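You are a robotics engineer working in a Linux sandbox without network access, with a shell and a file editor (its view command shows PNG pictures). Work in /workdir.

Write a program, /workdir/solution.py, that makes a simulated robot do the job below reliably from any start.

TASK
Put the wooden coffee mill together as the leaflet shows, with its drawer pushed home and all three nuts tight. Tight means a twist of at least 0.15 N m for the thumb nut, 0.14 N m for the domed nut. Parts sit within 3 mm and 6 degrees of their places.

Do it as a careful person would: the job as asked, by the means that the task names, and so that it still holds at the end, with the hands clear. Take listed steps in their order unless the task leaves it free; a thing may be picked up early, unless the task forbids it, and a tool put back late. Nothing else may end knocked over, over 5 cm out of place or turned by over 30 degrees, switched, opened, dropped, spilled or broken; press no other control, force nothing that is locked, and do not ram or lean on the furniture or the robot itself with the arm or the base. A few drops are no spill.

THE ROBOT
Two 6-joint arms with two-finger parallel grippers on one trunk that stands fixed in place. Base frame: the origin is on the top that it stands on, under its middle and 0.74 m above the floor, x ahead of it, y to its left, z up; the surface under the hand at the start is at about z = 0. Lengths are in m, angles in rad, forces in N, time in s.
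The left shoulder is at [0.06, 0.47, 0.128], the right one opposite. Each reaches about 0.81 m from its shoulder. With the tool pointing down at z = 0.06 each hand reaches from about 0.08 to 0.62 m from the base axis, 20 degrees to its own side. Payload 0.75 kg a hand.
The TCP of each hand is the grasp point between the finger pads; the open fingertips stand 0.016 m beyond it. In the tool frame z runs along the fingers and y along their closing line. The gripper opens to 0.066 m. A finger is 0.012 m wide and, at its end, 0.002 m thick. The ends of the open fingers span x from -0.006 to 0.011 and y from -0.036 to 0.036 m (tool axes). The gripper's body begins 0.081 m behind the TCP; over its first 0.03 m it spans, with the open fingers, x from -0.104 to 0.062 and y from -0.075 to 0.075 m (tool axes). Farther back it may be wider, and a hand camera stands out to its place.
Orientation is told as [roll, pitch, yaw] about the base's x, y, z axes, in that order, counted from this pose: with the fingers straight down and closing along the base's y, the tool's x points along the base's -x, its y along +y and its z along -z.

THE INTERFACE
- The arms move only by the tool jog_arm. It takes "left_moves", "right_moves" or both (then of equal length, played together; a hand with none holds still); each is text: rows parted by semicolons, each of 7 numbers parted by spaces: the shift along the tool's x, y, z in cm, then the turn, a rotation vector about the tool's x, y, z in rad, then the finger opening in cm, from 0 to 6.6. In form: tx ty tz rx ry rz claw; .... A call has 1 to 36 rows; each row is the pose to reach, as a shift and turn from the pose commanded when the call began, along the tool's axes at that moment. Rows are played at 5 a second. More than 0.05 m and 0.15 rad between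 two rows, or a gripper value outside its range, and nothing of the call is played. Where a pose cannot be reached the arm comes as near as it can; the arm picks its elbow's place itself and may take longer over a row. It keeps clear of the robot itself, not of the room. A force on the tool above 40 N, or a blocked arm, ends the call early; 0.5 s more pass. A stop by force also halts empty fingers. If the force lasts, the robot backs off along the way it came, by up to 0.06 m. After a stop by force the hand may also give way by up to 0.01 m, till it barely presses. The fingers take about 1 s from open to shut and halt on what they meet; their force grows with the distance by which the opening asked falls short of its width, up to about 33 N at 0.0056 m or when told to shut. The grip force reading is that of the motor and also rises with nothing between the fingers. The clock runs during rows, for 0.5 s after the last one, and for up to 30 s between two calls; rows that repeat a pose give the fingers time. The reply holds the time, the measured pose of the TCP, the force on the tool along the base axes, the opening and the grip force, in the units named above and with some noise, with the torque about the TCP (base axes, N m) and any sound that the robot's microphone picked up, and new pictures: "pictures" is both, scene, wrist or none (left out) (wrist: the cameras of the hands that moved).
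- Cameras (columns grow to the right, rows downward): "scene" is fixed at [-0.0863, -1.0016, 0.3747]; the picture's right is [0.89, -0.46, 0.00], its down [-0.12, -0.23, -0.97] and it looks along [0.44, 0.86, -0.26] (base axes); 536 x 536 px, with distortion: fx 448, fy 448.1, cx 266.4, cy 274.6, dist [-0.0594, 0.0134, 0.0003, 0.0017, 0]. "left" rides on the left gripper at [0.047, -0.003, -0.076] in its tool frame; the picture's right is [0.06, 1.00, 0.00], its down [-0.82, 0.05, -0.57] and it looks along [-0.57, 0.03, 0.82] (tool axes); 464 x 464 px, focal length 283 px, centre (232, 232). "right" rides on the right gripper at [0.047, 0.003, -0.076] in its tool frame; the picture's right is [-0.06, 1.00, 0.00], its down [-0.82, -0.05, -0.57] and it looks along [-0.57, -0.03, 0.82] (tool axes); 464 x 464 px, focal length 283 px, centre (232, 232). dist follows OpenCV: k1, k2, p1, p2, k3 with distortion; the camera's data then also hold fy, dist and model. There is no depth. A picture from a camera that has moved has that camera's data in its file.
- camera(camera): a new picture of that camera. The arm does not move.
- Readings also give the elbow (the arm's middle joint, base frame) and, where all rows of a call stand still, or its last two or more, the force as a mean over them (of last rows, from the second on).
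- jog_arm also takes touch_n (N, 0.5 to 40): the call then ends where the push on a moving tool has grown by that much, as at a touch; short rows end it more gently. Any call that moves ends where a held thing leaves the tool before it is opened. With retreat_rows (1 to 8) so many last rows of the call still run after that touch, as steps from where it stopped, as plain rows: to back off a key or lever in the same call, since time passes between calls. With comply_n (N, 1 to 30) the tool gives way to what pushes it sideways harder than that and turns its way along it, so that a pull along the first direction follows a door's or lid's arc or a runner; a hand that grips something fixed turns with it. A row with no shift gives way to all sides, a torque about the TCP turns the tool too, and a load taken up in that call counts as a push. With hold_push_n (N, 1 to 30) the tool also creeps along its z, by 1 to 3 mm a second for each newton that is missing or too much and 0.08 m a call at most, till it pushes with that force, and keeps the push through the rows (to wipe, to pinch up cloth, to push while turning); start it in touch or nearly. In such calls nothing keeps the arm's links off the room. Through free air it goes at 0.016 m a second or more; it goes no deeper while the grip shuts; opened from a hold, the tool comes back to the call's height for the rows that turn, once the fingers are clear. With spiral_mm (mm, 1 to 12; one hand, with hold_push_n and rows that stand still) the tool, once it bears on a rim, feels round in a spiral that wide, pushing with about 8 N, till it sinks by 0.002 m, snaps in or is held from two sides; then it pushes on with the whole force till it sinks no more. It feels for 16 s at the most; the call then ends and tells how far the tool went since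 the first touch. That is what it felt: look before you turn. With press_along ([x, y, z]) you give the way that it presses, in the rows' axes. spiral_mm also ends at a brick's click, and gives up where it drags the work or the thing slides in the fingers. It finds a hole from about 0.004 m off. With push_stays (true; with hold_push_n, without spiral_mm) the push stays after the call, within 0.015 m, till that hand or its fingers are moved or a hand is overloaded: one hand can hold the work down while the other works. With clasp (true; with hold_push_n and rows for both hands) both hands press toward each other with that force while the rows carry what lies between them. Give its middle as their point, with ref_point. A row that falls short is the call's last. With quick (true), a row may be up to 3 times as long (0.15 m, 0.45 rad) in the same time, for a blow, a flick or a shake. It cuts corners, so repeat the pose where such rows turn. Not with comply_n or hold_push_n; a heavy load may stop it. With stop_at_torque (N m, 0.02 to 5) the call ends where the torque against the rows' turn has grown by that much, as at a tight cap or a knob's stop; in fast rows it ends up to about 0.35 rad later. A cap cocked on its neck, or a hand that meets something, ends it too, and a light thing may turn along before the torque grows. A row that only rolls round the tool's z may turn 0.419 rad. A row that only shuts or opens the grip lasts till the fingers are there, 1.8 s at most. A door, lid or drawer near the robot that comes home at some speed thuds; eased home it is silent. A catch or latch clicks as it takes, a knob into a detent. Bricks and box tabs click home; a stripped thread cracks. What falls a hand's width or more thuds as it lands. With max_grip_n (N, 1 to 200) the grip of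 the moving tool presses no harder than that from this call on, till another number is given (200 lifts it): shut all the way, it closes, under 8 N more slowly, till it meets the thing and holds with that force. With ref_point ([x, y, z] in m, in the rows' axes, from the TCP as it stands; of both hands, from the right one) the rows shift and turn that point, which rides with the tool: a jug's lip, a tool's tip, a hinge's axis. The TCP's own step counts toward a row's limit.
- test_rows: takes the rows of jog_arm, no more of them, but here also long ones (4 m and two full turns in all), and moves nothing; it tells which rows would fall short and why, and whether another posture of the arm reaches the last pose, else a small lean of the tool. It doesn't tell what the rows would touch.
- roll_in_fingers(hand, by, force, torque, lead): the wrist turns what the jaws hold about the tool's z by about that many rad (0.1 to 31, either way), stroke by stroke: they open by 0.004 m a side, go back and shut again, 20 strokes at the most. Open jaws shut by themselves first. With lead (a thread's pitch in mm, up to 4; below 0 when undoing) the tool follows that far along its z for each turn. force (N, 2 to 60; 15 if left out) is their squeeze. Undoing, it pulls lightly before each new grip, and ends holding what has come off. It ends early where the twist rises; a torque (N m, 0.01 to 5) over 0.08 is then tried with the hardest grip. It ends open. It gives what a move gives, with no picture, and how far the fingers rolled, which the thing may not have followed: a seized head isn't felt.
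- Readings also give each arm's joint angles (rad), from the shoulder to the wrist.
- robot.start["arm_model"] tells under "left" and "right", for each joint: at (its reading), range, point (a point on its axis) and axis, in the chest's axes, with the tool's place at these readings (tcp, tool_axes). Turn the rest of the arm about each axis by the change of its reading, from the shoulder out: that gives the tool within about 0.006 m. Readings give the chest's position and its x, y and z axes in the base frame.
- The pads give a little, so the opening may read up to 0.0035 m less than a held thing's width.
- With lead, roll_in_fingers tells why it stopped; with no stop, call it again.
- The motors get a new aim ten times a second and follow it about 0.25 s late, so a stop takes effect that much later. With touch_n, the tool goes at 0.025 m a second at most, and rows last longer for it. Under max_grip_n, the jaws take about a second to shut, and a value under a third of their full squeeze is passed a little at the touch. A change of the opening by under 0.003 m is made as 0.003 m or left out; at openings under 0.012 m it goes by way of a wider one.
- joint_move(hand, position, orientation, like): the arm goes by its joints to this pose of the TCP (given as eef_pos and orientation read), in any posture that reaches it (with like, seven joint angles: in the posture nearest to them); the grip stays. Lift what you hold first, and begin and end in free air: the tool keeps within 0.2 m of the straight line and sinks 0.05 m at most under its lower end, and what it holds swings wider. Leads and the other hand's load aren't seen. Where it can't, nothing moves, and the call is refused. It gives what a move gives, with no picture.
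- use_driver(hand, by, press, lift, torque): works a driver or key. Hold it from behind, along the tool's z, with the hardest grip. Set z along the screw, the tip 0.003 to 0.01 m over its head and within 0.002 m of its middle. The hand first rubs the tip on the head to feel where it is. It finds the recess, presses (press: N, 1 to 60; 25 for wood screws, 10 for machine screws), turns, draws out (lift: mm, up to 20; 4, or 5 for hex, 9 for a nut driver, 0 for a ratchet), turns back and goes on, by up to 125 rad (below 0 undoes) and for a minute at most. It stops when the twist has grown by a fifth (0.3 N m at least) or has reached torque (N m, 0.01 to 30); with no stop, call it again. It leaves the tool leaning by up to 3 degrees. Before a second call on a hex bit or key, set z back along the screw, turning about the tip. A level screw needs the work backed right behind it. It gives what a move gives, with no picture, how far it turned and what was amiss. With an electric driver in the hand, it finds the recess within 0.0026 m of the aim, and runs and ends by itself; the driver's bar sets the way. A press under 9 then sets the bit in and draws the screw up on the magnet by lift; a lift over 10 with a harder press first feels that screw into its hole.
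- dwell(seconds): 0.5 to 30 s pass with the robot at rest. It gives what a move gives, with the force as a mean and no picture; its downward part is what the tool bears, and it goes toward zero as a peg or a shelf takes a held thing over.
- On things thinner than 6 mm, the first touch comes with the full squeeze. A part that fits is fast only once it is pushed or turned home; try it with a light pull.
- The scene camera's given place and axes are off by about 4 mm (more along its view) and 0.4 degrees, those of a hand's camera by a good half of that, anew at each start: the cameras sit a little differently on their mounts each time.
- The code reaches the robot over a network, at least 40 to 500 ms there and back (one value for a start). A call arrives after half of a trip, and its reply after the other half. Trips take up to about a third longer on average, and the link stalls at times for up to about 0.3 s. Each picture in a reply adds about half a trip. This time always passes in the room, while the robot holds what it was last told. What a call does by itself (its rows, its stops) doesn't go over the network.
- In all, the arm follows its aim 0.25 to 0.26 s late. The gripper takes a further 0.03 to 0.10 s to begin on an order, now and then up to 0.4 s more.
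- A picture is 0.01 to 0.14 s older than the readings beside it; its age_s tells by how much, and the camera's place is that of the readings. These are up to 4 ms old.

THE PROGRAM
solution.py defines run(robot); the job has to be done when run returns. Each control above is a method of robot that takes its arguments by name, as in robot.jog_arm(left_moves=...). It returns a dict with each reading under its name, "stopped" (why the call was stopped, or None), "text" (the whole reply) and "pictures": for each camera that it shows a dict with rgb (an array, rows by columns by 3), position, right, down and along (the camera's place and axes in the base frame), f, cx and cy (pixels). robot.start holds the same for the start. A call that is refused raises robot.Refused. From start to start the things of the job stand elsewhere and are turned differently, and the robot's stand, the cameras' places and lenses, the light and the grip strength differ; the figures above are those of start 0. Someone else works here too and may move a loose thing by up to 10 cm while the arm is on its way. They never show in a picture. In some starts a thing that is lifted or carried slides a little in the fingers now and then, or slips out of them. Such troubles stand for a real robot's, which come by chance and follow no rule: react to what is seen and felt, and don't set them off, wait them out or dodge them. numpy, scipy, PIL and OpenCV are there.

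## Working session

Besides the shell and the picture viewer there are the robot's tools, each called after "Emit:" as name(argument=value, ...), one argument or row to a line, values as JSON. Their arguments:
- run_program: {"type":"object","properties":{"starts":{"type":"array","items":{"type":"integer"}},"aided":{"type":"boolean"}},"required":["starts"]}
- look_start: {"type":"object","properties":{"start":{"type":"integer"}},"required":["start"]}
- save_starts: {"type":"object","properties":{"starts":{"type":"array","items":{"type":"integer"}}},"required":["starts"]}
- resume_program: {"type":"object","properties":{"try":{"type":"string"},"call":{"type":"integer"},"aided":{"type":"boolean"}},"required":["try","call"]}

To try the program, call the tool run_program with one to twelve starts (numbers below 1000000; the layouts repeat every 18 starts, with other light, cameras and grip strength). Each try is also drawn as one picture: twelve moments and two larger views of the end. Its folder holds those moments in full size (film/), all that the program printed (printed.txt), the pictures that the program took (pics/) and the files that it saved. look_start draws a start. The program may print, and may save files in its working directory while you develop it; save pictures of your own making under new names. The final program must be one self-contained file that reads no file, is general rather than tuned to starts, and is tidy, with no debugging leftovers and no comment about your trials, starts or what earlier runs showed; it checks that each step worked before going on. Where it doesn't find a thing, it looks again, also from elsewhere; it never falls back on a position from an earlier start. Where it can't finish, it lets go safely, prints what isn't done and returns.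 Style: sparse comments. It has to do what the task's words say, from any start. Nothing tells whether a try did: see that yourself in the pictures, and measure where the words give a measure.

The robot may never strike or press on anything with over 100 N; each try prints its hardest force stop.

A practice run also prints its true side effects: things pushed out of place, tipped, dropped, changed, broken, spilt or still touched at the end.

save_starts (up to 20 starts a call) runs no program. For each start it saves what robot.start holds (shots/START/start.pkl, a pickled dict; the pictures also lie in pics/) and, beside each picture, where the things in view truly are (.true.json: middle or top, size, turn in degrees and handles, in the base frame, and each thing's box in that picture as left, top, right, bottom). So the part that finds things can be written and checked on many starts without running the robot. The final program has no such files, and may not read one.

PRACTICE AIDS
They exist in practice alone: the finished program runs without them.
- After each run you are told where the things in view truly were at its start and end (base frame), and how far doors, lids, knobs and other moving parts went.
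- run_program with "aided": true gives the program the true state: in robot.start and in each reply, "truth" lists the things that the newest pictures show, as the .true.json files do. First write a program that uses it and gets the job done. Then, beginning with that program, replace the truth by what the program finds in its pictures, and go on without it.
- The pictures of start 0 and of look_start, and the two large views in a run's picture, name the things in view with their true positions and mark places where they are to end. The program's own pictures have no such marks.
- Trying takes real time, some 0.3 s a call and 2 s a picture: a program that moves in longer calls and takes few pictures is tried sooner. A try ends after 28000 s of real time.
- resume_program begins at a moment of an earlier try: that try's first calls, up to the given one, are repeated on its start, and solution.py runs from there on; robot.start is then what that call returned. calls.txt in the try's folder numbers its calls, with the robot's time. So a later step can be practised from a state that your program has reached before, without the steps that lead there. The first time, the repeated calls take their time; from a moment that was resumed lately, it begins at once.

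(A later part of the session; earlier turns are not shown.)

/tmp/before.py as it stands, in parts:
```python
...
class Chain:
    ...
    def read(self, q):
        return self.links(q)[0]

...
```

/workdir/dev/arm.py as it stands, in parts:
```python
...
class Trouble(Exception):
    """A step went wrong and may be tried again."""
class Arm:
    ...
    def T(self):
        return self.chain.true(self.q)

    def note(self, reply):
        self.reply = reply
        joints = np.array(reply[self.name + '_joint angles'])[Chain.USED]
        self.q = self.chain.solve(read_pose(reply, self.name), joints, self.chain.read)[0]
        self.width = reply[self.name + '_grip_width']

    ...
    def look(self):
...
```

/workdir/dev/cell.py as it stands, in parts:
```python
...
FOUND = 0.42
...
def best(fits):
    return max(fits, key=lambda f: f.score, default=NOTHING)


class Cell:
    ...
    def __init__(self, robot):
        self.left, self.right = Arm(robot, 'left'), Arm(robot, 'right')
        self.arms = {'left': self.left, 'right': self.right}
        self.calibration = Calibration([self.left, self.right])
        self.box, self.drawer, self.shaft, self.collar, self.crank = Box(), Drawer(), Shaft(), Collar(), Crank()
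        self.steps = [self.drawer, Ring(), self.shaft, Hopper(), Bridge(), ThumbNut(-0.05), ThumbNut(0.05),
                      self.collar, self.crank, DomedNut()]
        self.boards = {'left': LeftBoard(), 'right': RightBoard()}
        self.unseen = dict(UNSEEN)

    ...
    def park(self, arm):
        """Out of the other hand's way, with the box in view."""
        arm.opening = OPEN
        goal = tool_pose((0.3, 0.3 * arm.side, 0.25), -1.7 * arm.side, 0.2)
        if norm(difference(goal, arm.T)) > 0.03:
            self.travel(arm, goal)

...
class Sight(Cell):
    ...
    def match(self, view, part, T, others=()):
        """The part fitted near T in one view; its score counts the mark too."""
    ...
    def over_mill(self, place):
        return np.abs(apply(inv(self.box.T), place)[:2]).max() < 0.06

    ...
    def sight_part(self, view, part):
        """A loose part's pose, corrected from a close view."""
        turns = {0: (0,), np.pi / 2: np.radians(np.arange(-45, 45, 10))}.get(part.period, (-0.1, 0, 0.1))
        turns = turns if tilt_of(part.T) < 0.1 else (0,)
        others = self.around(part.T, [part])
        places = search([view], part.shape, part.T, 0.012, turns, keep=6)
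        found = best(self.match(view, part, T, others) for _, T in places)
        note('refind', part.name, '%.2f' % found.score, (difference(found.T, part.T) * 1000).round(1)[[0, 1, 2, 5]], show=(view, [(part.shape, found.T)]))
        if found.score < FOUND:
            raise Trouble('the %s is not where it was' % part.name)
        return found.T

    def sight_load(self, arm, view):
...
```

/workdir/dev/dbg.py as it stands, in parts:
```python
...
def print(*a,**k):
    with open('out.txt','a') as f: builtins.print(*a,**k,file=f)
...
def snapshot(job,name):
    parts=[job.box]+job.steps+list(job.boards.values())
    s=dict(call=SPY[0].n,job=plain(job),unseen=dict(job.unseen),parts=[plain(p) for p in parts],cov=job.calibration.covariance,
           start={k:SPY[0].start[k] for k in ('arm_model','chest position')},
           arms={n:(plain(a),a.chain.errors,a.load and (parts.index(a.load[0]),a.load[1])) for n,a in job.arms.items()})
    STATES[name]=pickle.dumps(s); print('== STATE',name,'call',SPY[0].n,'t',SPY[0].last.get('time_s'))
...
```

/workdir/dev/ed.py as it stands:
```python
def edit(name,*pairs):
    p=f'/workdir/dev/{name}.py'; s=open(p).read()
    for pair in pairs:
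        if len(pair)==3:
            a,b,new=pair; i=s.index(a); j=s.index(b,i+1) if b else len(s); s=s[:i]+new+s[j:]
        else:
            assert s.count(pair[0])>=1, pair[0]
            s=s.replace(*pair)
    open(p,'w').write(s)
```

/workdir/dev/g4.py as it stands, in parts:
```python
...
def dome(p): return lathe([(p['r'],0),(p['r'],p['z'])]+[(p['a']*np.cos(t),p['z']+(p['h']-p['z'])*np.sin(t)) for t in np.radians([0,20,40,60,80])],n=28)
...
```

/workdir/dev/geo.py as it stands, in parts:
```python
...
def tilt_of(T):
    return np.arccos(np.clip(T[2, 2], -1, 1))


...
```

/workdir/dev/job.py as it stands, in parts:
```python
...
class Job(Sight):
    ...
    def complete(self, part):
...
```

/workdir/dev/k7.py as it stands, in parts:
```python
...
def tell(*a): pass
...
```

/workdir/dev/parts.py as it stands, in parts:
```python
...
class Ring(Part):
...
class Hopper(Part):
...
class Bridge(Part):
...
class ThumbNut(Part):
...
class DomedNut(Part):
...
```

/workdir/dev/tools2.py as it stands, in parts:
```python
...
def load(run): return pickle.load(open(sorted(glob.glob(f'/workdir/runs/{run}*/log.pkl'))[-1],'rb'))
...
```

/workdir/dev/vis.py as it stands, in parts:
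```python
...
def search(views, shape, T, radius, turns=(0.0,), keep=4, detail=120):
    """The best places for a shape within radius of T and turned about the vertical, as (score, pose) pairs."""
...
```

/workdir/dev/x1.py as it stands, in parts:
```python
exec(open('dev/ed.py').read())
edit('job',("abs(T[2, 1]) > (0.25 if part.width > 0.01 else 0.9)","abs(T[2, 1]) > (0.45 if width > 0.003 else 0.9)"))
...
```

```bash
cd /workdir && export OMP_NUM_THREADS=1 && cp dev/cell.py dev/cell_v8.py && python3 - <<'E'
exec(open('dev/ed.py').read())
edit('cell',('''        self.steps = [self.drawer, Ring(), self.shaft, Hopper(), Bridge(), ThumbNut(-0.05), ThumbNut(0.05),
                      self.collar, self.crank, DomedNut()]
''','''        self.dome = DomedNut()
        self.steps = [self.drawer, Ring(), self.shaft, Hopper(), Bridge(), ThumbNut(-0.05), ThumbNut(0.05),
                      self.collar, self.crank, self.dome]
'''),
('''        """A loose part's pose, corrected from a close view."""
        turns =''','''        """A loose part's pose, corrected from a close view."""
        def seen(kind):
            places = search([view], kind.shape, part.T, 0.012, turns, keep=6)
            return best(self.match(view, kind, T, others) for _, T in places)

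        turns ='''),
('''        places = search([view], part.shape, part.T, 0.012, turns, keep=6)
        found = best(self.match(view, part, T, others) for _, T in places)
''','''        found = seen(part)
'''),
('''        if found.score < FOUND:
            raise Trouble('the %s is not where it was' % part.name)
        return found.T
''','''        # From afar the two kinds of nut look much alike.
        if isinstance(part, ThumbNut) and tilt_of(part.T) < 0.1 and not self.over_mill(part.T[:3, 3]):
            rival = seen(self.dome)
            note('rival', '%.2f' % rival.score)
            if best([found, rival]).score > FOUND and rival.score > found.score - 0.1:
                part.T, self.dome.T = self.dome.T, rival.T
                raise Trouble('that is the domed nut')
        if found.score < FOUND:
            raise Trouble('the %s is not where it was' % part.name)
        return found.T
'''))
E
cat dev/m5.py dev/m11.py dev/m12.py; for r in runs/05[0-9]*/log.pkl runs/04[0-9]*/log.pkl; do python3 - $r <<'E'
import pickle,sys
d=pickle.load(open(sys.argv[1],'rb')); print(sys.argv[1],{k:pickle.loads(v)['call'] for k,v in d['states'].items()})
E
done 2>/dev/null | tail -20
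```

```text
def main(job,robot):
    if job.box.T is None: job.prepare(); snapshot(job,'cal')
    for k,part in enumerate(job.steps):
        if k<getattr(job,'done',0): continue
        job.complete(part); job.done=k+1
        snapshot(job,'done%d'%k)
    for arm in job.arms.values(): job.park(arm)
    tell('')
_ti=Trouble.__init__
def _init(s,*a):
    _ti(s,*a); print('   RAISE',a[0],' < '.join('%s:%d'%(f.name,f.lineno) for f in traceback.extract_stack()[-2:-8:-1]))
Trouble.__init__=_init
def begin(robot):
    s=pickle.loads(zlib.decompress(base64.b64decode(RESUME))); spy=Spy(robot,115)
    spy.start=dict(robot.start,**s['start']); cam=dict(right=(1,0,0),down=(0,1,0),along=(0,0,1),position=(0,0,0)); spy.start['pictures']=dict(left=cam,right=cam)
    job=Job(spy); parts=[job.box]+job.steps+list(job.boards.values()); vars(job).update(s['job']); job.unseen=s['unseen']; job.calibration.covariance=s['cov']
    for p,d in zip(parts,s['parts']): vars(p).update(d)
    r=spy.dwell(seconds=0.5)
    for n,(d,e,l) in s['arms'].items():
        a=job.arms[n]; vars(a).update(d); a.chain.errors=e; a.note(r); a.forget()
    job.left.opening=0
    job.box.T=spin(np.radians(-91),(0.242,-0.069,0)); d=job.drawer; d.T=job.box.T@d.seat; d.mounted=d.pushed=True; d.side=0.034
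    return job
def main(job,robot):
    job.complete(job.drawer)
    for arm in job.arms.values(): job.park(arm)
    job.right.look(); tell('drawer','mill box')
_ti=Trouble.__init__
def _init(s,*a):
    _ti(s,*a); print('   RAISE',a[0],' < '.join('%s:%d'%(f.name,f.lineno) for f in traceback.extract_stack()[-2:-8:-1]))
Trouble.__init__=_init
def begin(robot):
    s=pickle.loads(zlib.decompress(base64.b64decode(RESUME))); spy=Spy(robot,CALL)
    spy.start=dict(robot.start,**s['start']); cam=dict(right=(1,0,0),down=(0,1,0),along=(0,0,1),position=(0,0,0)); spy.start['pictures']=dict(left=cam,right=cam)
    job=Job(spy); parts=[job.box]+job.steps+list(job.boards.values()); vars(job).update(s['job']); job.unseen=s['unseen']; job.calibration.covariance=s['cov']
    for p,d in zip(parts,s['parts']): vars(p).update(d)
    r=spy.dwell(seconds=0.5)
    for n,(d,e,l) in s['arms'].items():
        a=job.arms[n]; vars(a).update(d); a.chain.errors=e; a.note(r); a.forget()
    job.right.opening=0 if CALL==307 else 0.04
    job.box.T=spin(np.radians(-71),(0.2735,-0.031,0))
    for p in job.steps[:6]: p.T=job.box.T@p.seat; p.mounted=True
    return job
def main(job,robot):
    nut=job.steps[5]
    if CALL==307:
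        job.unhand(job.right,nut); nut.tight=job.tighten(job.right,nut); job.right.move(shift(z=0.025)@job.right.T,0.005)
    job.complete(nut)
    for arm in job.arms.values(): job.park(arm)
    job.right.look(); tell('')
runs/044_start121/log.pkl {'cal': 63, 'done0': 114, 'done1': 147, 'done2': 180, 'done3': 206, 'done4': 241, 'done5': 359, 'done6': 466, 'done7': 499, 'done8': 591, 'done9': 733}
runs/044_start122/log.pkl {'cal': 65, 'done0': 115, 'done1': 145, 'done2': 182, 'done3': 211, 'done4': 248, 'done5': 373, 'done6': 491, 'done7': 524, 'done8': 552, 'done9': 736}
runs/044_start123/log.pkl {'cal': 65, 'done0': 153, 'done1': 181, 'done2': 215, 'done3': 244, 'done4': 279, 'done5': 362, 'done6': 446, 'done7': 479, 'done8': 513, 'done9': 637}
runs/044_start124/log.pkl {'cal': 65, 'done0': 114, 'done1': 146, 'done2': 184, 'done3': 214, 'done4': 248, 'done5': 331, 'done6': 410, 'done7': 444, 'done8': 476, 'done9': 607}
runs/044_start125/log.pkl {'cal': 65, 'done0': 114, 'done1': 144, 'done2': 181, 'done3': 209, 'done4': 243, 'done5': 332, 'done6': 412, 'done7': 446, 'done8': 477, 'done9': 578}
runs/044_start126/log.pkl {'cal': 65, 'done0': 114, 'done1': 147, 'done2': 185, 'done3': 217, 'done4': 257, 'done5': 347, 'done6': 436, 'done7': 471, 'done8': 505, 'done9': 621}
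runs/044_start127/log.pkl {'cal': 67, 'done0': 117, 'done1': 149, 'done2': 185, 'done3': 213, 'done4': 248, 'done5': 331, 'done6': 414, 'done7': 449, 'done8': 481, 'done9': 589}
runs/044_start128/log.pkl {'cal': 63, 'done0': 113}
runs/044_start129/log.pkl {'cal': 65, 'done0': 113, 'done1': 144, 'done2': 181, 'done3': 209, 'done4': 248, 'done5': 358, 'done6': 466, 'done7': 503, 'done8': 535, 'done9': 689}
runs/044_start130/log.pkl {'cal': 65, 'done0': 115, 'done1': 149, 'done2': 186, 'done3': 215, 'done4': 252, 'done5': 346, 'done6': 432, 'done7': 469, 'done8': 501, 'done9': 630}
runs/044_start131/log.pkl {'cal': 65, 'done0': 145, 'done1': 176, 'done2': 209, 'done3': 238, 'done4': 276, 'done5': 379, 'done6': 486, 'done7': 519, 'done8': 549, 'done9': 680}
runs/045_start128/log.pkl {'cal': 63, 'done0': 111, 'done1': 143, 'done2': 177, 'done3': 299, 'done4': 335, 'done5': 423, 'done6': 730, 'done7': 743}
runs/045_start133/log.pkl {'cal': 67, 'done0': 118, 'done1': 151, 'done2': 186, 'done3': 300, 'done4': 339, 'done5': 427, 'done6': 468, 'done7': 481}
runs/045_start135/log.pkl {'cal': 63, 'done0': 109, 'done1': 142, 'done2': 178, 'done3': 300, 'done4': 337, 'done5': 426, 'done6': 857, 'done7': 983, 'done8': 1015, 'done9': 1205}
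runs/046_start136/log.pkl {'cal': 65, 'done0': 148, 'done1': 211, 'done2': 304, 'done3': 364, 'done4': 427, 'done5': 855, 'done6': 966, 'done7': 1063, 'done8': 1177, 'done9': 1348}
runs/046_start137/log.pkl {'cal': 65, 'done0': 277, 'done1': 340, 'done2': 433, 'done3': 503, 'done4': 574, 'done5': 701, 'done6': 834, 'done7': 911, 'done8': 1004, 'done9': 1236}
runs/046_start138/log.pkl {'cal': 65, 'done0': 153, 'done1': 217}
runs/046_start139/log.pkl {'cal': 63, 'done0': 146, 'done1': 232, 'done2': 326, 'done3': 392, 'done4': 464, 'done5': 609, 'done6': 747}
runs/049_start207/log.pkl {'cal': 63, 'end0': 115, 'done0': 115}
runs/049_start215/log.pkl {'cal': 65, 'end0': 115, 'done0': 115}
```

```bash
cd /workdir && export OMP_NUM_THREADS=1 && cat > dev/m14.py <<'E'
def main(job,robot):
    a,b=job.steps[6],job.dome
    a.T,b.T=b.T,a.T
    for k,part in enumerate(job.steps):
        if k<getattr(job,'done',0): continue
        job.complete(part); job.done=k+1
        snapshot(job,'done%d'%k)
    for arm in job.arms.values(): job.park(arm)
    job.right.look(); tell('')
E
./b m14 044_start122 done5
```

```text
/workdir/runs/044_start122/log.pkl call 373
ok 2247 lines
```

Emit:
resume_program(
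  try="044_start122",
  call=373,
  aided=true,
)

```text
start 122: the program ran to its end; ended at 1483 s after 335 calls; force stops 0; side effects: none; picture: runs/062_start122/film.png
truly, at the start (base frame, m): mill box middle [0.231, -0.081, 0.077], turned -92.0 degrees; grounds drawer middle [0.271, 0.313, 0.031], turned -95.0 degrees; burr ring middle [0.388, 0.319, 0.027], turned -95.0 degrees; burr shaft middle [0.365, 0.221, 0.075], turned -95.0 degrees; brass hopper middle [0.232, 0.181, 0.027], turned -95.0 degrees; shaft bridge middle [0.415, -0.33, 0.026], turned -90.0 degrees; notched collar middle [0.295, -0.42, 0.015], turned -90.0 degrees; mill crank middle [0.337, -0.324, 0.04], turned -90.0 degrees; domed nut middle [0.235, -0.37, 0.02], turned -90.0 degrees; thumb nut middle [0.245, -0.25, 0.016], turned -90.0 degrees; thumb nut middle [0.245, -0.31, 0.016], turned -90.0 degrees; mill fittings board middle [0.325, -0.33, 0.011], turned -90.0 degrees; box mill leaflet middle [0.607, -0.392, 0.133], turned -98.0 degrees; mill parts board middle [0.307, 0.245, 0.012], turned -95.0 degrees
truly, at the end (base frame, m): mill box middle [0.25, -0.084, 0.077], turned -98.0 degrees; grounds drawer middle [0.23, -0.082, 0.031], turned -98.0 degrees; burr ring middle [0.251, -0.085, 0.092], turned -149.0 degrees; burr shaft middle [0.25, -0.085, 0.117], turned -109.0 degrees; brass hopper middle [0.25, -0.085, 0.116], turned -132.0 degrees; shaft bridge middle [0.251, -0.084, 0.138], turned -98.0 degrees; notched collar middle [0.251, -0.085, 0.154], turned -15.0 degrees; mill crank middle [0.244, -0.128, 0.178], turned -99.0 degrees; domed nut middle [0.25, -0.085, 0.178], turned -166.0 degrees; thumb nut middle [0.258, -0.035, 0.147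], turned -56.0 degrees; thumb nut middle [0.243, -0.134, 0.147], turned -72.0 degrees; mill fittings board middle [0.325, -0.33, 0.011], turned -90.0 degrees; mill parts board middle [0.307, 0.245, 0.012], turned -95.0 degrees; box mill leaflet middle [0.607, -0.392, 0.133], turned -98.0 degrees
```

```bash
cd /workdir && cp dev/final_060.py solution.py && ./q 062; grep -h "rival\|refind\|Trouble" runs/062*/out.txt | head -20
```

```text
## 062_start122
resumed off left [-0.0029 -0.0194 0.0066 0.0026 0.0029 -0.0028]
   |374 thumb refind0.47
[376] rival 0.65
Trouble with the thumb nut: that is the domed nut.
   thumb nut [-49 1 147] 43/0; thumb nut2 [230 23 16] 7/0
[386] inspect thumb nut 3 0.77/0.77 281.0 tilt 0 [ 246. -312. 16.]
   thumb nut [-49 1 147] 43/0; thumb nut2 [230 23 16] 7/0
   |386 thumb |386 thumb
[388] rival 0.42
[390] rival 0.45
   s1.6 rd-0.0 .1! .22 .22 .21 .2 .19! |498 collar s-4.1 |530 crank slid settle2 s-2.7 |566 domed |581 domed s-1.5 rd-5.1 .1! .22 .22 .21 .2 .19! crank-143 crank-0
   grip 22.9 END box [0.25, -0.084] -98/0; drawer [ 1 -20 31] 0/0; ring [ 1 1 92] -51/0; shaft [ 1 0 117] -11/0; hopper [ 1 0 116] -34/0; ridge [ 0 1 138] 0/0; collar [ 1 1 154] 83/0; crank [ 44 0 178] -1/0; domed nut [ 1 0 178] -68/0; thumb nut [-50 1 147] 42/0; thumb nut2 [ 50 0 147] 26/0; fittings board [233 109 11] 8/0; parts board [-334 11 12] 3/0; box leaflet [255 396 133] 0/0
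[376] refind thumb nut 0.47 [ 0.  -1.7 -0.1  0. ] <0 v0>
[376] rival 0.65
Trouble with the thumb nut: that is the domed nut.
[388] refind thumb nut 0.81 [-0.3 -0.1 -0.1  0. ] <3 v5>
[388] rival 0.42
[390] refind thumb nut 0.80 [ 0.   0.2  0.  -0. ] <4 v6>
[390] rival 0.45
[500] refind collar 0.85 [ 0.1 -0.9 -1.2 -4.2] <21 v19>
[502] refind collar 0.86 [ 0.2  0.1  0.2 -1.3] <22 v20>
[532] refind crank 0.83 [-0.4 -1.4  0.4 -8.5] <30 v25>
[534] refind crank 0.80 [ 0.2  0.2 -0.1 -2. ] <31 v26>
[568] refind domed nut 0.66 [0.2 0.1 0.1 0. ] <39 v31>
[570] refind domed nut 0.67 [-0.1 -0.1  0.5  0. ] <40 v32>
```

```bash
cd /workdir && ./f && cp solution.py dev/final_063.py && diff dev/final_060.py solution.py
```

```text
ok 2148 lines
1006a1007
>         self.dome = DomedNut()
1008c1009
<                       self.collar, self.crank, DomedNut()]
---
>                       self.collar, self.crank, self.dome]
1349a1351,1354
>         def seen(kind):
>             places = search([view], kind.shape, part.T, 0.012, turns, keep=6)
>             return best(self.match(view, kind, T, others) for _, T in places)
> 
1353,1354c1358,1364
<         places = search([view], part.shape, part.T, 0.012, turns, keep=6)
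<         found = best(self.match(view, part, T, others) for _, T in places)
---
>         found = seen(part)
>         # From afar the two kinds of nut look much alike.
>         if isinstance(part, ThumbNut) and tilt_of(part.T) < 0.1 and not self.over_mill(part.T[:3, 3]):
>             rival = seen(self.dome)
>             if best([found, rival]).score > FOUND and rival.score > found.score - 0.1:
>                 part.T, self.dome.T = self.dome.T, rival.T
>                 raise Trouble('that is the domed nut')
```

Emit:
run_program(
  starts=[261],
)

```text
start 261: the program ran to its end; ended at 1507 s after 628 calls; force stops 0; side effects: none; picture: runs/063_start261/film.png
truly, at the start (base frame, m): mill box middle [0.226, -0.077, 0.077], turned -65.0 degrees; grounds drawer middle [0.28, 0.3, 0.031], turned -94.0 degrees; burr ring middle [0.397, 0.307, 0.027], turned -94.0 degrees; burr shaft middle [0.375, 0.208, 0.075], turned -94.0 degrees; brass hopper middle [0.241, 0.168, 0.027], turned -94.0 degrees; shaft bridge middle [0.417, -0.332, 0.026], turned -82.0 degrees; notched collar middle [0.311, -0.438, 0.015], turned -82.0 degrees; mill crank middle [0.339, -0.337, 0.04], turned -82.0 degrees; domed nut middle [0.244, -0.397, 0.02], turned -82.0 degrees; thumb nut middle [0.237, -0.277, 0.016], turned -82.0 degrees; thumb nut middle [0.246, -0.336, 0.016], turned -82.0 degrees; mill fittings board middle [0.328, -0.345, 0.011], turned -82.0 degrees; mill parts board middle [0.316, 0.232, 0.012], turned -94.0 degrees; box mill leaflet middle [0.62, -0.388, 0.133], turned -87.0 degrees
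truly, at the end (base frame, m): mill box middle [0.262, -0.055, 0.077], turned -67.0 degrees; grounds drawer middle [0.244, -0.062, 0.031], turned -67.0 degrees; burr ring middle [0.264, -0.055, 0.092], turned -131.0 degrees; burr shaft middle [0.263, -0.055, 0.117], turned -167.0 degrees; brass hopper middle [0.264, -0.054, 0.116], turned -142.0 degrees; shaft bridge middle [0.263, -0.055, 0.138], turned -68.0 degrees; notched collar middle [0.264, -0.056, 0.154], turned -75.0 degrees; mill crank middle [0.281, -0.096, 0.178], turned -67.0 degrees; domed nut middle [0.264, -0.056, 0.178], turned -180.0 degrees; thumb nut middle [0.244, -0.009, 0.147], turned -17.0 degrees; thumb nut middle [0.283, -0.101, 0.147], turned -16.0 degrees; mill fittings board middle [0.328, -0.345, 0.011], turned -82.0 degrees; mill parts board middle [0.316, 0.233, 0.012], turned -94.0 degrees; box mill leaflet middle [0.62, -0.388, 0.133], turned -87.0 degrees
Trouble with the thumb nut: that is the domed nut.
The mill is together.
```

Emit:
run_program(
  starts=[272,273,274,275,276,277,278,279,280,281,282,283],
)

```text
start 272: the program ran to its end; ended at 1273 s after 572 calls; force stops 0; side effects: none; picture: runs/064_start272/film.png
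truly, at the start (base frame, m): mill box middle [0.267, 0.027, 0.077], turned -93.0 degrees; grounds drawer middle [0.275, 0.358, 0.031], turned -97.0 degrees; burr ring middle [0.392, 0.359, 0.027], turned -97.0 degrees; burr shaft middle [0.365, 0.261, 0.075], turned -97.0 degrees; brass hopper middle [0.23, 0.228, 0.027], turned -97.0 degrees; shaft bridge middle [0.417, -0.299, 0.026], turned -87.0 degrees; notched collar middle [0.302, -0.395, 0.015], turned -87.0 degrees; mill crank middle [0.339, -0.296, 0.04], turned -87.0 degrees; domed nut middle [0.239, -0.348, 0.02], turned -87.0 degrees; thumb nut middle [0.243, -0.228, 0.016], turned -87.0 degrees; thumb nut middle [0.246, -0.288, 0.016], turned -87.0 degrees; mill parts board middle [0.308, 0.288, 0.012], turned -97.0 degrees; mill fittings board middle [0.327, -0.304, 0.011], turned -87.0 degrees
truly, at the end (base frame, m): mill box middle [0.27, -0.066, 0.077], turned -94.0 degrees; grounds drawer middle [0.25, -0.066, 0.031], turned -94.0 degrees; burr ring middle [0.271, -0.067, 0.092], turned -146.0 degrees; burr shaft middle [0.271, -0.067, 0.117], turned -103.0 degrees; brass hopper middle [0.271, -0.067, 0.116], turned -104.0 degrees; shaft bridge middle [0.271, -0.067, 0.138], turned -93.0 degrees; notched collar middle [0.271, -0.068, 0.154], turned -8.0 degrees; mill crank middle [0.269, -0.111, 0.177], turned -93.0 degrees; domed nut middle [0.271, -0.068, 0.179], turned 166.0 degrees; thumb nut middle [0.274, -0.016, 0.147], turned -124.0 degrees; thumb nut middle [0.268, -0.116, 0.147], turned -47.0 degrees; mill parts board middle [0.307, 0.289, 0.012], turned -97.0 degrees; mill fittings board middle [0.327, -0.304, 0.011], turned -87.0 degrees; box mill leaflet middle [0.617, -0.387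, 0.133], turned -88.0 degrees
The mill is together.

start 273: the program ran to its end; ended at 1287 s after 603 calls; force stops 0; side effects: none; picture: runs/064_start273/film.png
truly, at the start (base frame, m): mill box middle [0.233, -0.046, 0.077], turned -118.0 degrees; grounds drawer middle [0.274, 0.339, 0.031], turned -88.0 degrees; burr ring middle [0.389, 0.358, 0.027], turned -88.0 degrees; burr shaft middle [0.378, 0.258, 0.075], turned -88.0 degrees; brass hopper middle [0.25, 0.203, 0.027], turned -88.0 degrees; shaft bridge middle [0.415, -0.28, 0.026], turned -90.0 degrees; notched collar middle [0.295, -0.37, 0.015], turned -90.0 degrees; mill crank middle [0.337, -0.274, 0.04], turned -90.0 degrees; domed nut middle [0.235, -0.32, 0.02], turned -90.0 degrees; thumb nut middle [0.245, -0.2, 0.016], turned -90.0 degrees; thumb nut middle [0.245, -0.26, 0.016], turned -90.0 degrees; mill fittings board middle [0.325, -0.28, 0.011], turned -90.0 degrees; box mill leaflet middle [0.601, -0.395, 0.133], turned -90.0 degrees; mill parts board middle [0.317, 0.275, 0.012], turned -88.0 degrees
truly, at the end (base frame, m): mill box middle [0.231, -0.05, 0.077], turned -137.0 degrees; grounds drawer middle [0.218, -0.034, 0.031], turned -137.0 degrees; burr ring middle [0.232, -0.05, 0.092], turned -166.0 degrees; burr shaft middle [0.231, -0.051, 0.117], turned -147.0 degrees; brass hopper middle [0.232, -0.051, 0.116], turned -130.0 degrees; shaft bridge middle [0.231, -0.051, 0.138], turned -137.0 degrees; notched collar middle [0.231, -0.052, 0.154], turned -54.0 degrees; mill crank middle [0.199, -0.082, 0.177], turned -137.0 degrees; domed nut middle [0.23, -0.052, 0.178], turned 154.0 degrees; thumb nut middle [0.268, -0.017, 0.147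], turned -112.0 degrees; thumb nut middle [0.195, -0.085, 0.147], turned -96.0 degrees; mill fittings board middle [0.325, -0.28, 0.011], turned -90.0 degrees; mill parts board middle [0.317, 0.276, 0.012], turned -88.0 degrees; box mill leaflet middle [0.601, -0.395, 0.133], turned -90.0 degrees
The mill is together.

start 274: the program ran to its end; ended at 1460 s after 670 calls; force stops 0; side effects: none; picture: runs/064_start274/film.png
truly, at the start (base frame, m): mill box middle [0.227, -0.04, 0.077], turned -83.0 degrees; grounds drawer middle [0.275, 0.27, 0.031], turned -85.0 degrees; burr ring middle [0.389, 0.296, 0.027], turned -85.0 degrees; burr shaft middle [0.383, 0.195, 0.075], turned -85.0 degrees; brass hopper middle [0.259, 0.133, 0.027], turned -85.0 degrees; shaft bridge middle [0.415, -0.33, 0.026], turned -90.0 degrees; notched collar middle [0.295, -0.42, 0.015], turned -90.0 degrees; mill crank middle [0.337, -0.324, 0.04], turned -90.0 degrees; domed nut middle [0.235, -0.37, 0.02], turned -90.0 degrees; thumb nut middle [0.245, -0.25, 0.016], turned -90.0 degrees; thumb nut middle [0.245, -0.31, 0.016], turned -90.0 degrees; mill fittings board middle [0.325, -0.33, 0.011], turned -90.0 degrees; box mill leaflet middle [0.581, -0.419, 0.133], turned -92.0 degrees; mill parts board middle [0.322, 0.209, 0.012], turned -85.0 degrees
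truly, at the end (base frame, m): mill box middle [0.243, -0.065, 0.077], turned -93.0 degrees; grounds drawer middle [0.223, -0.064, 0.031], turned -93.0 degrees; burr ring middle [0.244, -0.065, 0.092], turned -132.0 degrees; burr shaft middle [0.244, -0.065, 0.117], turned -104.0 degrees; brass hopper middle [0.244, -0.065, 0.116], turned -63.0 degrees; shaft bridge middle [0.244, -0.065, 0.138], turned -93.0 degrees; notched collar middle [0.244, -0.066, 0.154], turned -11.0 degrees; mill crank middle [0.241, -0.109, 0.178], turned -93.0 degrees; domed nut middle [0.244, -0.066, 0.178], turned 175.0 degrees; thumb nut middle [0.241, -0.115, 0.147], turned -52.0 degrees; thumb nut middle [0.247, -0.015, 0.147], turned -64.0 degrees; mill fittings board middle [0.325, -0.33, 0.011], turned -90.0 degrees; mill parts board middle [0.321, 0.209, 0.012], turned -85.0 degrees; box mill leaflet middle [0.581, -0.419, 0.133], turned -92.0 degrees
The mill is together.

start 275: the program ran to its end; ended at 1348 s after 600 calls; force stops 0; side effects: none; picture: runs/064_start275/film.png
truly, at the start (base frame, m): mill box middle [0.259, -0.094, 0.077], turned -92.0 degrees; grounds drawer middle [0.28, 0.267, 0.031], turned -90.0 degrees; burr ring middle [0.396, 0.282, 0.027], turned -90.0 degrees; burr shaft middle [0.381, 0.182, 0.075], turned -90.0 degrees; brass hopper middle [0.251, 0.132, 0.027], turned -90.0 degrees; shaft bridge middle [0.413, -0.354, 0.026], turned -98.0 degrees; notched collar middle [0.282, -0.427, 0.015], turned -98.0 degrees; mill crank middle [0.337, -0.337, 0.04], turned -98.0 degrees; domed nut middle [0.229, -0.37, 0.02], turned -98.0 degrees; thumb nut middle [0.255, -0.252, 0.016], turned -98.0 degrees; thumb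 nut middle [0.247, -0.312, 0.016], turned -98.0 degrees; mill fittings board middle [0.324, -0.342, 0.011], turned -98.0 degrees; box mill leaflet middle [0.598, -0.437, 0.133], turned -91.0 degrees; mill parts board middle [0.321, 0.202, 0.012], turned -90.0 degrees
truly, at the end (base frame, m): mill box middle [0.26, -0.08, 0.077], turned -96.0 degrees; burr ring middle [0.261, -0.08, 0.092], turned -142.0 degrees; burr shaft middle [0.261, -0.081, 0.117], turned -105.0 degrees; brass hopper middle [0.261, -0.081, 0.116], turned -81.0 degrees; shaft bridge middle [0.261, -0.08, 0.138], turned -96.0 degrees; notched collar middle [0.261, -0.081, 0.154], turned -21.0 degrees; mill crank middle [0.256, -0.125, 0.177], turned -95.0 degrees; domed nut middle [0.26, -0.082, 0.179], turned 168.0 degrees; thumb nut middle [0.266, -0.03, 0.147], turned -63.0 degrees; thumb nut middle [0.255, -0.13, 0.147], turned -63.0 degrees; mill fittings board middle [0.324, -0.342, 0.011], turned -98.0 degrees; mill parts board middle [0.32, 0.203, 0.012], turned -90.0 degrees; box mill leaflet middle [0.598, -0.437, 0.133], turned -91.0 degrees
The mill is together.

start 276: the program ran to its end; ended at 1293 s after 617 calls; force stops 0; side effects: none; picture: runs/064_start276/film.png
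truly, at the start (base frame, m): mill box middle [0.256, -0.089, 0.077], turned -55.0 degrees; grounds drawer middle [0.276, 0.276, 0.031], turned -92.0 degrees; burr ring middle [0.393, 0.288, 0.027], turned -92.0 degrees; burr shaft middle [0.375, 0.188, 0.075], turned -92.0 degrees; brass hopper middle [0.243, 0.142, 0.027], turned -92.0 degrees; shaft bridge middle [0.416, -0.319, 0.026], turned -86.0 degrees; notched collar middle [0.303, -0.417, 0.015], turned -86.0 degrees; mill crank middle [0.338, -0.318, 0.04], turned -86.0 degrees; domed nut middle [0.239, -0.371, 0.02], turned -86.0 degrees; thumb nut middle [0.241, -0.25, 0.016], turned -86.0 degrees; thumb nut middle [0.245, -0.31, 0.016], turned -86.0 degrees; box mill leaflet middle [0.626, -0.394, 0.133], turned -85.0 degrees; mill fittings board middle [0.327, -0.325, 0.011], turned -86.0 degrees; mill parts board middle [0.315, 0.21, 0.012], turned -92.0 degrees
truly, at the end (base frame, m): mill box middle [0.265, -0.066, 0.077], turned -77.0 degrees; grounds drawer middle [0.246, -0.07, 0.031], turned -77.0 degrees; burr ring middle [0.266, -0.067, 0.092], turned -139.0 degrees; burr shaft middle [0.266, -0.067, 0.117], turned -87.0 degrees; brass hopper middle [0.267, -0.067, 0.116], turned -120.0 degrees; shaft bridge middle [0.267, -0.066, 0.138], turned -77.0 degrees; notched collar middle [0.267, -0.067, 0.153], turned -91.0 degrees; mill crank middle [0.276, -0.109, 0.178], turned -78.0 degrees; domed nut middle [0.267, -0.067, 0.178], turned -179.0 degrees; thumb nut middle [0.255, -0.017, 0.147], turned -45.0 degrees; thumb nut middle [0.278, -0.115, 0.147], turned -47.0 degrees; mill fittings board middle [0.327, -0.325, 0.011], turned -86.0 degrees; mill parts board middle [0.314,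 0.21, 0.012], turned -92.0 degrees; box mill leaflet middle [0.626, -0.394, 0.133], turned -85.0 degrees
The mill is together.

start 277: the program ran to its end; ended at 1729 s after 682 calls; force stops 0; side effects: none; picture: runs/064_start277/film.png
truly, at the start (base frame, m): mill box middle [0.22, -0.016, 0.077], turned -119.0 degrees; grounds drawer middle [0.287, 0.319, 0.031], turned -97.0 degrees; burr ring middle [0.404, 0.319, 0.027], turned -97.0 degrees; burr shaft middle [0.377, 0.222, 0.075], turned -97.0 degrees; brass hopper middle [0.242, 0.188, 0.027], turned -97.0 degrees; shaft bridge middle [0.416, -0.29, 0.026], turned -93.0 degrees; notched collar middle [0.291, -0.373, 0.015], turned -93.0 degrees; mill crank middle [0.338, -0.279, 0.04], turned -93.0 degrees; domed nut middle [0.234, -0.32, 0.02], turned -93.0 degrees; thumb nut middle [0.251, -0.201, 0.016], turned -93.0 degrees; thumb nut middle [0.247, -0.261, 0.016], turned -93.0 degrees; mill fittings board middle [0.326, -0.285, 0.011], turned -93.0 degrees; mill parts board middle [0.32, 0.249, 0.012], turned -97.0 degrees; box mill leaflet middle [0.627, -0.386, 0.133], turned -91.0 degrees
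truly, at the end (base frame, m): mill box middle [0.219, -0.043, 0.077], turned -132.0 degrees; grounds drawer middle [0.204, -0.03, 0.031], turned -133.0 degrees; burr ring middle [0.221, -0.044, 0.092], turned -154.0 degrees; burr shaft middle [0.069, 0.029, 0.009], turned 2.0 degrees; brass hopper middle [0.221, -0.045, 0.116], turned -161.0 degrees; shaft bridge middle [0.22, -0.044, 0.138], turned -133.0 degrees; notched collar middle [0.22, -0.045, 0.146], turned -41.0 degrees; mill crank middle [0.103, -0.064, 0.014], turned -48.0 degrees; domed nut middle [0.234, -0.32, 0.02], turned -93.0 degrees; thumb nut middle [0.254, -0.007, 0.147], turned -107.0 degrees; thumb nut middle [0.186, -0.081, 0.147], turned -94.0 degrees; mill fittings board middle [0.326, -0.285, 0.011], turned -93.0 degrees; mill parts board middle [0.302, 0.219, 0.012], turned -105.0 degrees; box mill leaflet middle [0.627, -0.386, 0.133], turned -91.0 degrees
Trouble with the hopper: the hopper is not where it was.
Trouble with the crank: the crank does not sit in its place.
Trouble with the crank: the right hand finds no clear way.
Trouble with the crank: the right hand finds no clear way.
Trouble with the crank: the right hand finds no clear way.
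Trouble with the crank: the right hand finds no clear way.
Trouble with the crank: the right hand finds no clear way.
Giving up: the crank is not done.
Not done: crank, domed nut.

start 278: the program ran to its end; ended at 1731 s after 738 calls; force stops 0; side effects: none; picture: runs/064_start278/film.png
truly, at the start (base frame, m): mill box middle [0.268, -0.11, 0.077], turned -74.0 degrees; grounds drawer middle [0.29, 0.278, 0.031], turned -109.0 degrees; burr ring middle [0.405, 0.255, 0.027], turned -109.0 degrees; burr shaft middle [0.358, 0.165, 0.075], turned -109.0 degrees; brass hopper middle [0.219, 0.16, 0.027], turned -109.0 degrees; shaft bridge middle [0.415, -0.368, 0.026], turned -93.0 degrees; notched collar middle [0.291, -0.453, 0.015], turned -93.0 degrees; mill crank middle [0.337, -0.358, 0.04], turned -93.0 degrees; domed nut middle [0.233, -0.4, 0.02], turned -93.0 degrees; thumb nut middle [0.249, -0.281, 0.016], turned -93.0 degrees; thumb nut middle [0.246, -0.341, 0.016], turned -93.0 degrees; mill fittings board middle [0.325, -0.364, 0.011], turned -93.0 degrees; box mill leaflet middle [0.582, -0.412, 0.133], turned -92.0 degrees; mill parts board middle [0.308, 0.204, 0.012], turned -109.0 degrees
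truly, at the end (base frame, m): mill box middle [0.27, -0.059, 0.077], turned -80.0 degrees; grounds drawer middle [0.25, -0.062, 0.031], turned -80.0 degrees; burr ring middle [0.271, -0.06, 0.092], turned -161.0 degrees; burr shaft middle [0.271, -0.059, 0.117], turned -180.0 degrees; brass hopper middle [0.27, -0.06, 0.116], turned -102.0 degrees; shaft bridge middle [0.272, -0.059, 0.138], turned -80.0 degrees; notched collar middle [0.272, -0.06, 0.154], turned -5.0 degrees; mill crank middle [0.279, -0.103, 0.178], turned -80.0 degrees; domed nut middle [0.271, -0.06, 0.178], turned -153.0 degrees; thumb nut middle [0.263, -0.01, 0.147], turned -55.0 degrees; thumb nut middle [0.28, -0.109, 0.147], turned -25.0 degrees; mill fittings board middle [0.325, -0.364, 0.011], turned -93.0 degrees; mill parts board middle [0.308, 0.204, 0.012], turned -109.0 degrees; box mill leaflet middle [0.582, -0.412, 0.133], turned -92.0 degrees
Trouble with the thumb nut: the box is not where it was.
The mill is together.

start 279: the program ran to its end; ended at 1439 s after 624 calls; force stops 0; side effects: none; picture: runs/064_start279/film.png
truly, at the start (base frame, m): mill box middle [0.226, -0.077, 0.077], turned -65.0 degrees; grounds drawer middle [0.28, 0.3, 0.031], turned -94.0 degrees; burr ring middle [0.397, 0.307, 0.027], turned -94.0 degrees; burr shaft middle [0.375, 0.208, 0.075], turned -94.0 degrees; brass hopper middle [0.241, 0.168, 0.027], turned -94.0 degrees; shaft bridge middle [0.417, -0.332, 0.026], turned -82.0 degrees; notched collar middle [0.311, -0.438, 0.015], turned -82.0 degrees; mill crank middle [0.339, -0.337, 0.04], turned -82.0 degrees; domed nut middle [0.244, -0.397, 0.02], turned -82.0 degrees; thumb nut middle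 [0.237, -0.277, 0.016], turned -82.0 degrees; thumb nut middle [0.246, -0.336, 0.016], turned -82.0 degrees; mill fittings board middle [0.328, -0.345, 0.011], turned -82.0 degrees; box mill leaflet middle [0.62, -0.388, 0.133], turned -87.0 degrees; mill parts board middle [0.316, 0.232, 0.012], turned -94.0 degrees
truly, at the end (base frame, m): mill box middle [0.252, -0.064, 0.077], turned -85.0 degrees; grounds drawer middle [0.232, -0.065, 0.031], turned -85.0 degrees; burr ring middle [0.253, -0.065, 0.092], turned -149.0 degrees; burr shaft middle [0.253, -0.065, 0.117], turned 175.0 degrees; brass hopper middle [0.254, -0.065, 0.116], turned -160.0 degrees; shaft bridge middle [0.254, -0.065, 0.138], turned -85.0 degrees; notched collar middle [0.253, -0.065, 0.154], turned -14.0 degrees; mill crank middle [0.257, -0.109, 0.177], turned -85.0 degrees; domed nut middle [0.253, -0.065, 0.179], turned 180.0 degrees; thumb nut middle [0.257, -0.114, 0.147], turned -37.0 degrees; thumb nut middle [0.249, -0.014, 0.147], turned -127.0 degrees; mill fittings board middle [0.328, -0.345, 0.011], turned -82.0 degrees; mill parts board middle [0.316, 0.233, 0.012], turned -94.0 degrees; box mill leaflet middle [0.62, -0.388, 0.133], turned -87.0 degrees
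The mill is together.

start 280: the program ran to its end; ended at 1664 s after 720 calls; force stops 0; side effects: none; picture: runs/064_start280/film.png
truly, at the start (base frame, m): mill box middle [0.265, -0.102, 0.077], turned -121.0 degrees; grounds drawer middle [0.282, 0.316, 0.031], turned -107.0 degrees; burr ring middle [0.397, 0.297, 0.027], turned -107.0 degrees; burr shaft middle [0.354, 0.205, 0.075], turned -107.0 degrees; brass hopper middle [0.215, 0.195, 0.027], turned -107.0 degrees; shaft bridge middle [0.418, -0.357, 0.026], turned -91.0 degrees; notched collar middle [0.296, -0.445, 0.015], turned -91.0 degrees; mill crank middle [0.34, -0.349, 0.04], turned -91.0 degrees; domed nut middle [0.237, -0.394, 0.02], turned -91.0 degrees; thumb nut middle [0.249, -0.274, 0.016], turned -91.0 degrees; thumb nut middle [0.248, -0.334, 0.016], turned -91.0 degrees; mill fittings board middle [0.328, -0.355, 0.011], turned -91.0 degrees; mill parts board middle [0.303, 0.242, 0.012], turned -107.0 degrees; box mill leaflet middle [0.614, -0.397, 0.133], turned -86.0 degrees
truly, at the end (base frame, m): mill box middle [0.252, -0.086, 0.077], turned -123.0 degrees; grounds drawer middle [0.236, -0.075, 0.031], turned -123.0 degrees; burr ring middle [0.253, -0.087, 0.092], turned 175.0 degrees; burr shaft middle [0.253, -0.087, 0.117], turned -133.0 degrees; brass hopper middle [0.253, -0.088, 0.116], turned -154.0 degrees; shaft bridge middle [0.253, -0.087, 0.138], turned -123.0 degrees; notched collar middle [0.253, -0.088, 0.154], turned -39.0 degrees; mill crank middle [0.229, -0.124, 0.178], turned -123.0 degrees; domed nut middle [0.253, -0.088, 0.178], turned 173.0 degrees; thumb nut middle [0.281, -0.045, 0.147], turned -83.0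 degrees; thumb nut middle [0.226, -0.129, 0.147], turned -67.0 degrees; mill fittings board middle [0.328, -0.355, 0.011], turned -91.0 degrees; mill parts board middle [0.301, 0.242, 0.012], turned -107.0 degrees; box mill leaflet middle [0.614, -0.397, 0.133], turned -86.0 degrees
Trouble with the crank: the crank slipped out of the fingers.
The mill is together.

start 281: the program ran to its end; ended at 2260 s after 983 calls; force stops 0; side effects: none; picture: runs/064_start281/film.png
truly, at the start (base frame, m): mill box middle [0.271, -0.033, 0.077], turned -71.0 degrees; grounds drawer middle [0.276, 0.304, 0.031], turned -90.0 degrees; burr ring middle [0.392, 0.319, 0.027], turned -90.0 degrees; burr shaft middle [0.376, 0.219, 0.075], turned -90.0 degrees; brass hopper middle [0.246, 0.169, 0.027], turned -90.0 degrees; shaft bridge middle [0.418, -0.334, 0.026], turned -86.0 degrees; notched collar middle [0.305, -0.433, 0.015], turned -86.0 degrees; mill crank middle [0.34, -0.334, 0.04], turned -86.0 degrees; domed nut middle [0.241, -0.387, 0.02], turned -86.0 degrees; thumb nut middle [0.243, -0.267, 0.016], turned -86.0 degrees; thumb nut middle [0.247, -0.327, 0.016], turned -86.0 degrees; mill fittings board middle [0.328, -0.341, 0.011], turned -86.0 degrees; box mill leaflet middle [0.623, -0.385, 0.133], turned -85.0 degrees; mill parts board middle [0.316, 0.239, 0.012], turned -90.0 degrees
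truly, at the end (base frame, m): mill box middle [0.274, -0.047, 0.077], turned -79.0 degrees; grounds drawer middle [0.254, -0.051, 0.031], turned -79.0 degrees; burr ring middle [0.276, -0.048, 0.092], turned -139.0 degrees; burr shaft middle [0.275, -0.048, 0.117], turned -89.0 degrees; brass hopper middle [0.276, -0.048, 0.116], turned -137.0 degrees; shaft bridge middle [0.275, -0.047, 0.138], turned -78.0 degrees; notched collar middle [0.275, -0.048, 0.154], turned -85.0 degrees; mill crank middle [0.284, -0.091, 0.178], turned -79.0 degrees; domed nut middle [0.275, -0.048, 0.178], turned -172.0 degrees; thumb nut middle [0.265, 0.002, 0.147], turned -32.0 degrees; thumb nut middle [0.285, -0.096, 0.147], turned -33.0 degrees; mill fittings board middle [0.328, -0.341, 0.011], turned -86.0 degrees; mill parts board middle [0.316, 0.239, 0.012], turned -90.0 degrees; box mill leaflet middle [0.623, -0.385, 0.133], turned -85.0 degrees
The mill is together.

start 282: the program ran to its end; ended at 1648 s after 653 calls; force stops 0; side effects: none; picture: runs/064_start282/film.png
truly, at the start (base frame, m): mill box middle [0.227, -0.046, 0.077], turned -72.0 degrees; grounds drawer middle [0.273, 0.272, 0.031], turned -90.0 degrees; burr ring middle [0.389, 0.287, 0.027], turned -90.0 degrees; burr shaft middle [0.374, 0.187, 0.075], turned -90.0 degrees; shaft bridge middle [0.415, -0.332, 0.026], turned -90.0 degrees; notched collar middle [0.295, -0.421, 0.015], turned -90.0 degrees; mill crank middle [0.337, -0.325, 0.04], turned -90.0 degrees; domed nut middle [0.235, -0.371, 0.02], turned -90.0 degrees; thumb nut middle [0.245, -0.251, 0.016], turned -90.0 degrees; thumb nut middle [0.245, -0.311, 0.016], turned -90.0 degrees; mill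 fittings board middle [0.325, -0.332, 0.011], turned -90.0 degrees; box mill leaflet middle [0.604, -0.401, 0.133], turned -98.0 degrees; mill parts board middle [0.314, 0.207, 0.012], turned -90.0 degrees
truly, at the end (base frame, m): mill box middle [0.267, -0.076, 0.077], turned -75.0 degrees; grounds drawer middle [0.248, -0.08, 0.031], turned -75.0 degrees; burr ring middle [0.269, -0.076, 0.092], turned -135.0 degrees; burr shaft middle [0.268, -0.076, 0.117], turned -174.0 degrees; brass hopper middle [0.27, -0.076, 0.116], turned -118.0 degrees; shaft bridge middle [0.269, -0.076, 0.138], turned -75.0 degrees; notched collar middle [0.269, -0.076, 0.153], turned -83.0 degrees; mill crank middle [0.28, -0.118, 0.178], turned -74.0 degrees; domed nut middle [0.268, -0.076, 0.178], turned 173.0 degrees; thumb nut middle [0.255, -0.028, 0.147], turned -35.0 degrees; thumb nut middle [0.281, -0.124, 0.147], turned -48.0 degrees; mill fittings board middle [0.325, -0.332, 0.011], turned -90.0 degrees; mill parts board middle [0.314, 0.207, 0.012], turned -90.0 degrees; box mill leaflet middle [0.604, -0.401, 0.133], turned -98.0 degrees
The mill is together.

start 283: the program ran to its end; ended at 1516 s after 639 calls; force stops 0; side effects: none; picture: runs/064_start283/film.png
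truly, at the start (base frame, m): mill box middle [0.243, -0.061, 0.077], turned -63.0 degrees; grounds drawer middle [0.279, 0.27, 0.031], turned -90.0 degrees; burr ring middle [0.395, 0.285, 0.027], turned -90.0 degrees; burr shaft middle [0.379, 0.185, 0.075], turned -90.0 degrees; brass hopper middle [0.249, 0.135, 0.027], turned -90.0 degrees; shaft bridge middle [0.415, -0.33, 0.026], turned -90.0 degrees; notched collar middle [0.295, -0.42, 0.015], turned -90.0 degrees; mill crank middle [0.337, -0.324, 0.04], turned -90.0 degrees; domed nut middle [0.235, -0.37, 0.02], turned -90.0 degrees; thumb nut middle [0.245, -0.25, 0.016], turned -90.0 degrees; thumb nut middle [0.245, -0.31, 0.016], turned -90.0 degrees; mill fittings board middle [0.325, -0.33, 0.011], turned -90.0 degrees; mill parts board middle [0.32, 0.205, 0.012], turned -90.0 degrees; box mill leaflet middle [0.612, -0.407, 0.133], turned -93.0 degrees
truly, at the end (base frame, m): mill box middle [0.27, -0.063, 0.077], turned -75.0 degrees; grounds drawer middle [0.25, -0.068, 0.031], turned -75.0 degrees; burr ring middle [0.271, -0.064, 0.092], turned -135.0 degrees; burr shaft middle [0.271, -0.064, 0.117], turned -84.0 degrees; brass hopper middle [0.271, -0.064, 0.116], turned -91.0 degrees; shaft bridge middle [0.271, -0.064, 0.138], turned -75.0 degrees; notched collar middle [0.272, -0.065, 0.154], turned -81.0 degrees; mill crank middle [0.283, -0.107, 0.177], turned -74.0 degrees; domed nut middle [0.272, -0.065, 0.179], turned 173.0 degrees; thumb nut middle [0.284, -0.111, 0.147], turned -48.0 degrees; thumb nut middle [0.258, -0.015, 0.147], turned -47.0 degrees; mill fittings board middle [0.325, -0.33, 0.011], turned -90.0 degrees; mill parts board middle [0.32, 0.205, 0.012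], turned -90.0 degrees; box mill leaflet middle [0.612, -0.407, 0.133], turned -93.0 degrees
Trouble with the domed nut: the left hand was stopped: out of reach.
The mill is together.
```

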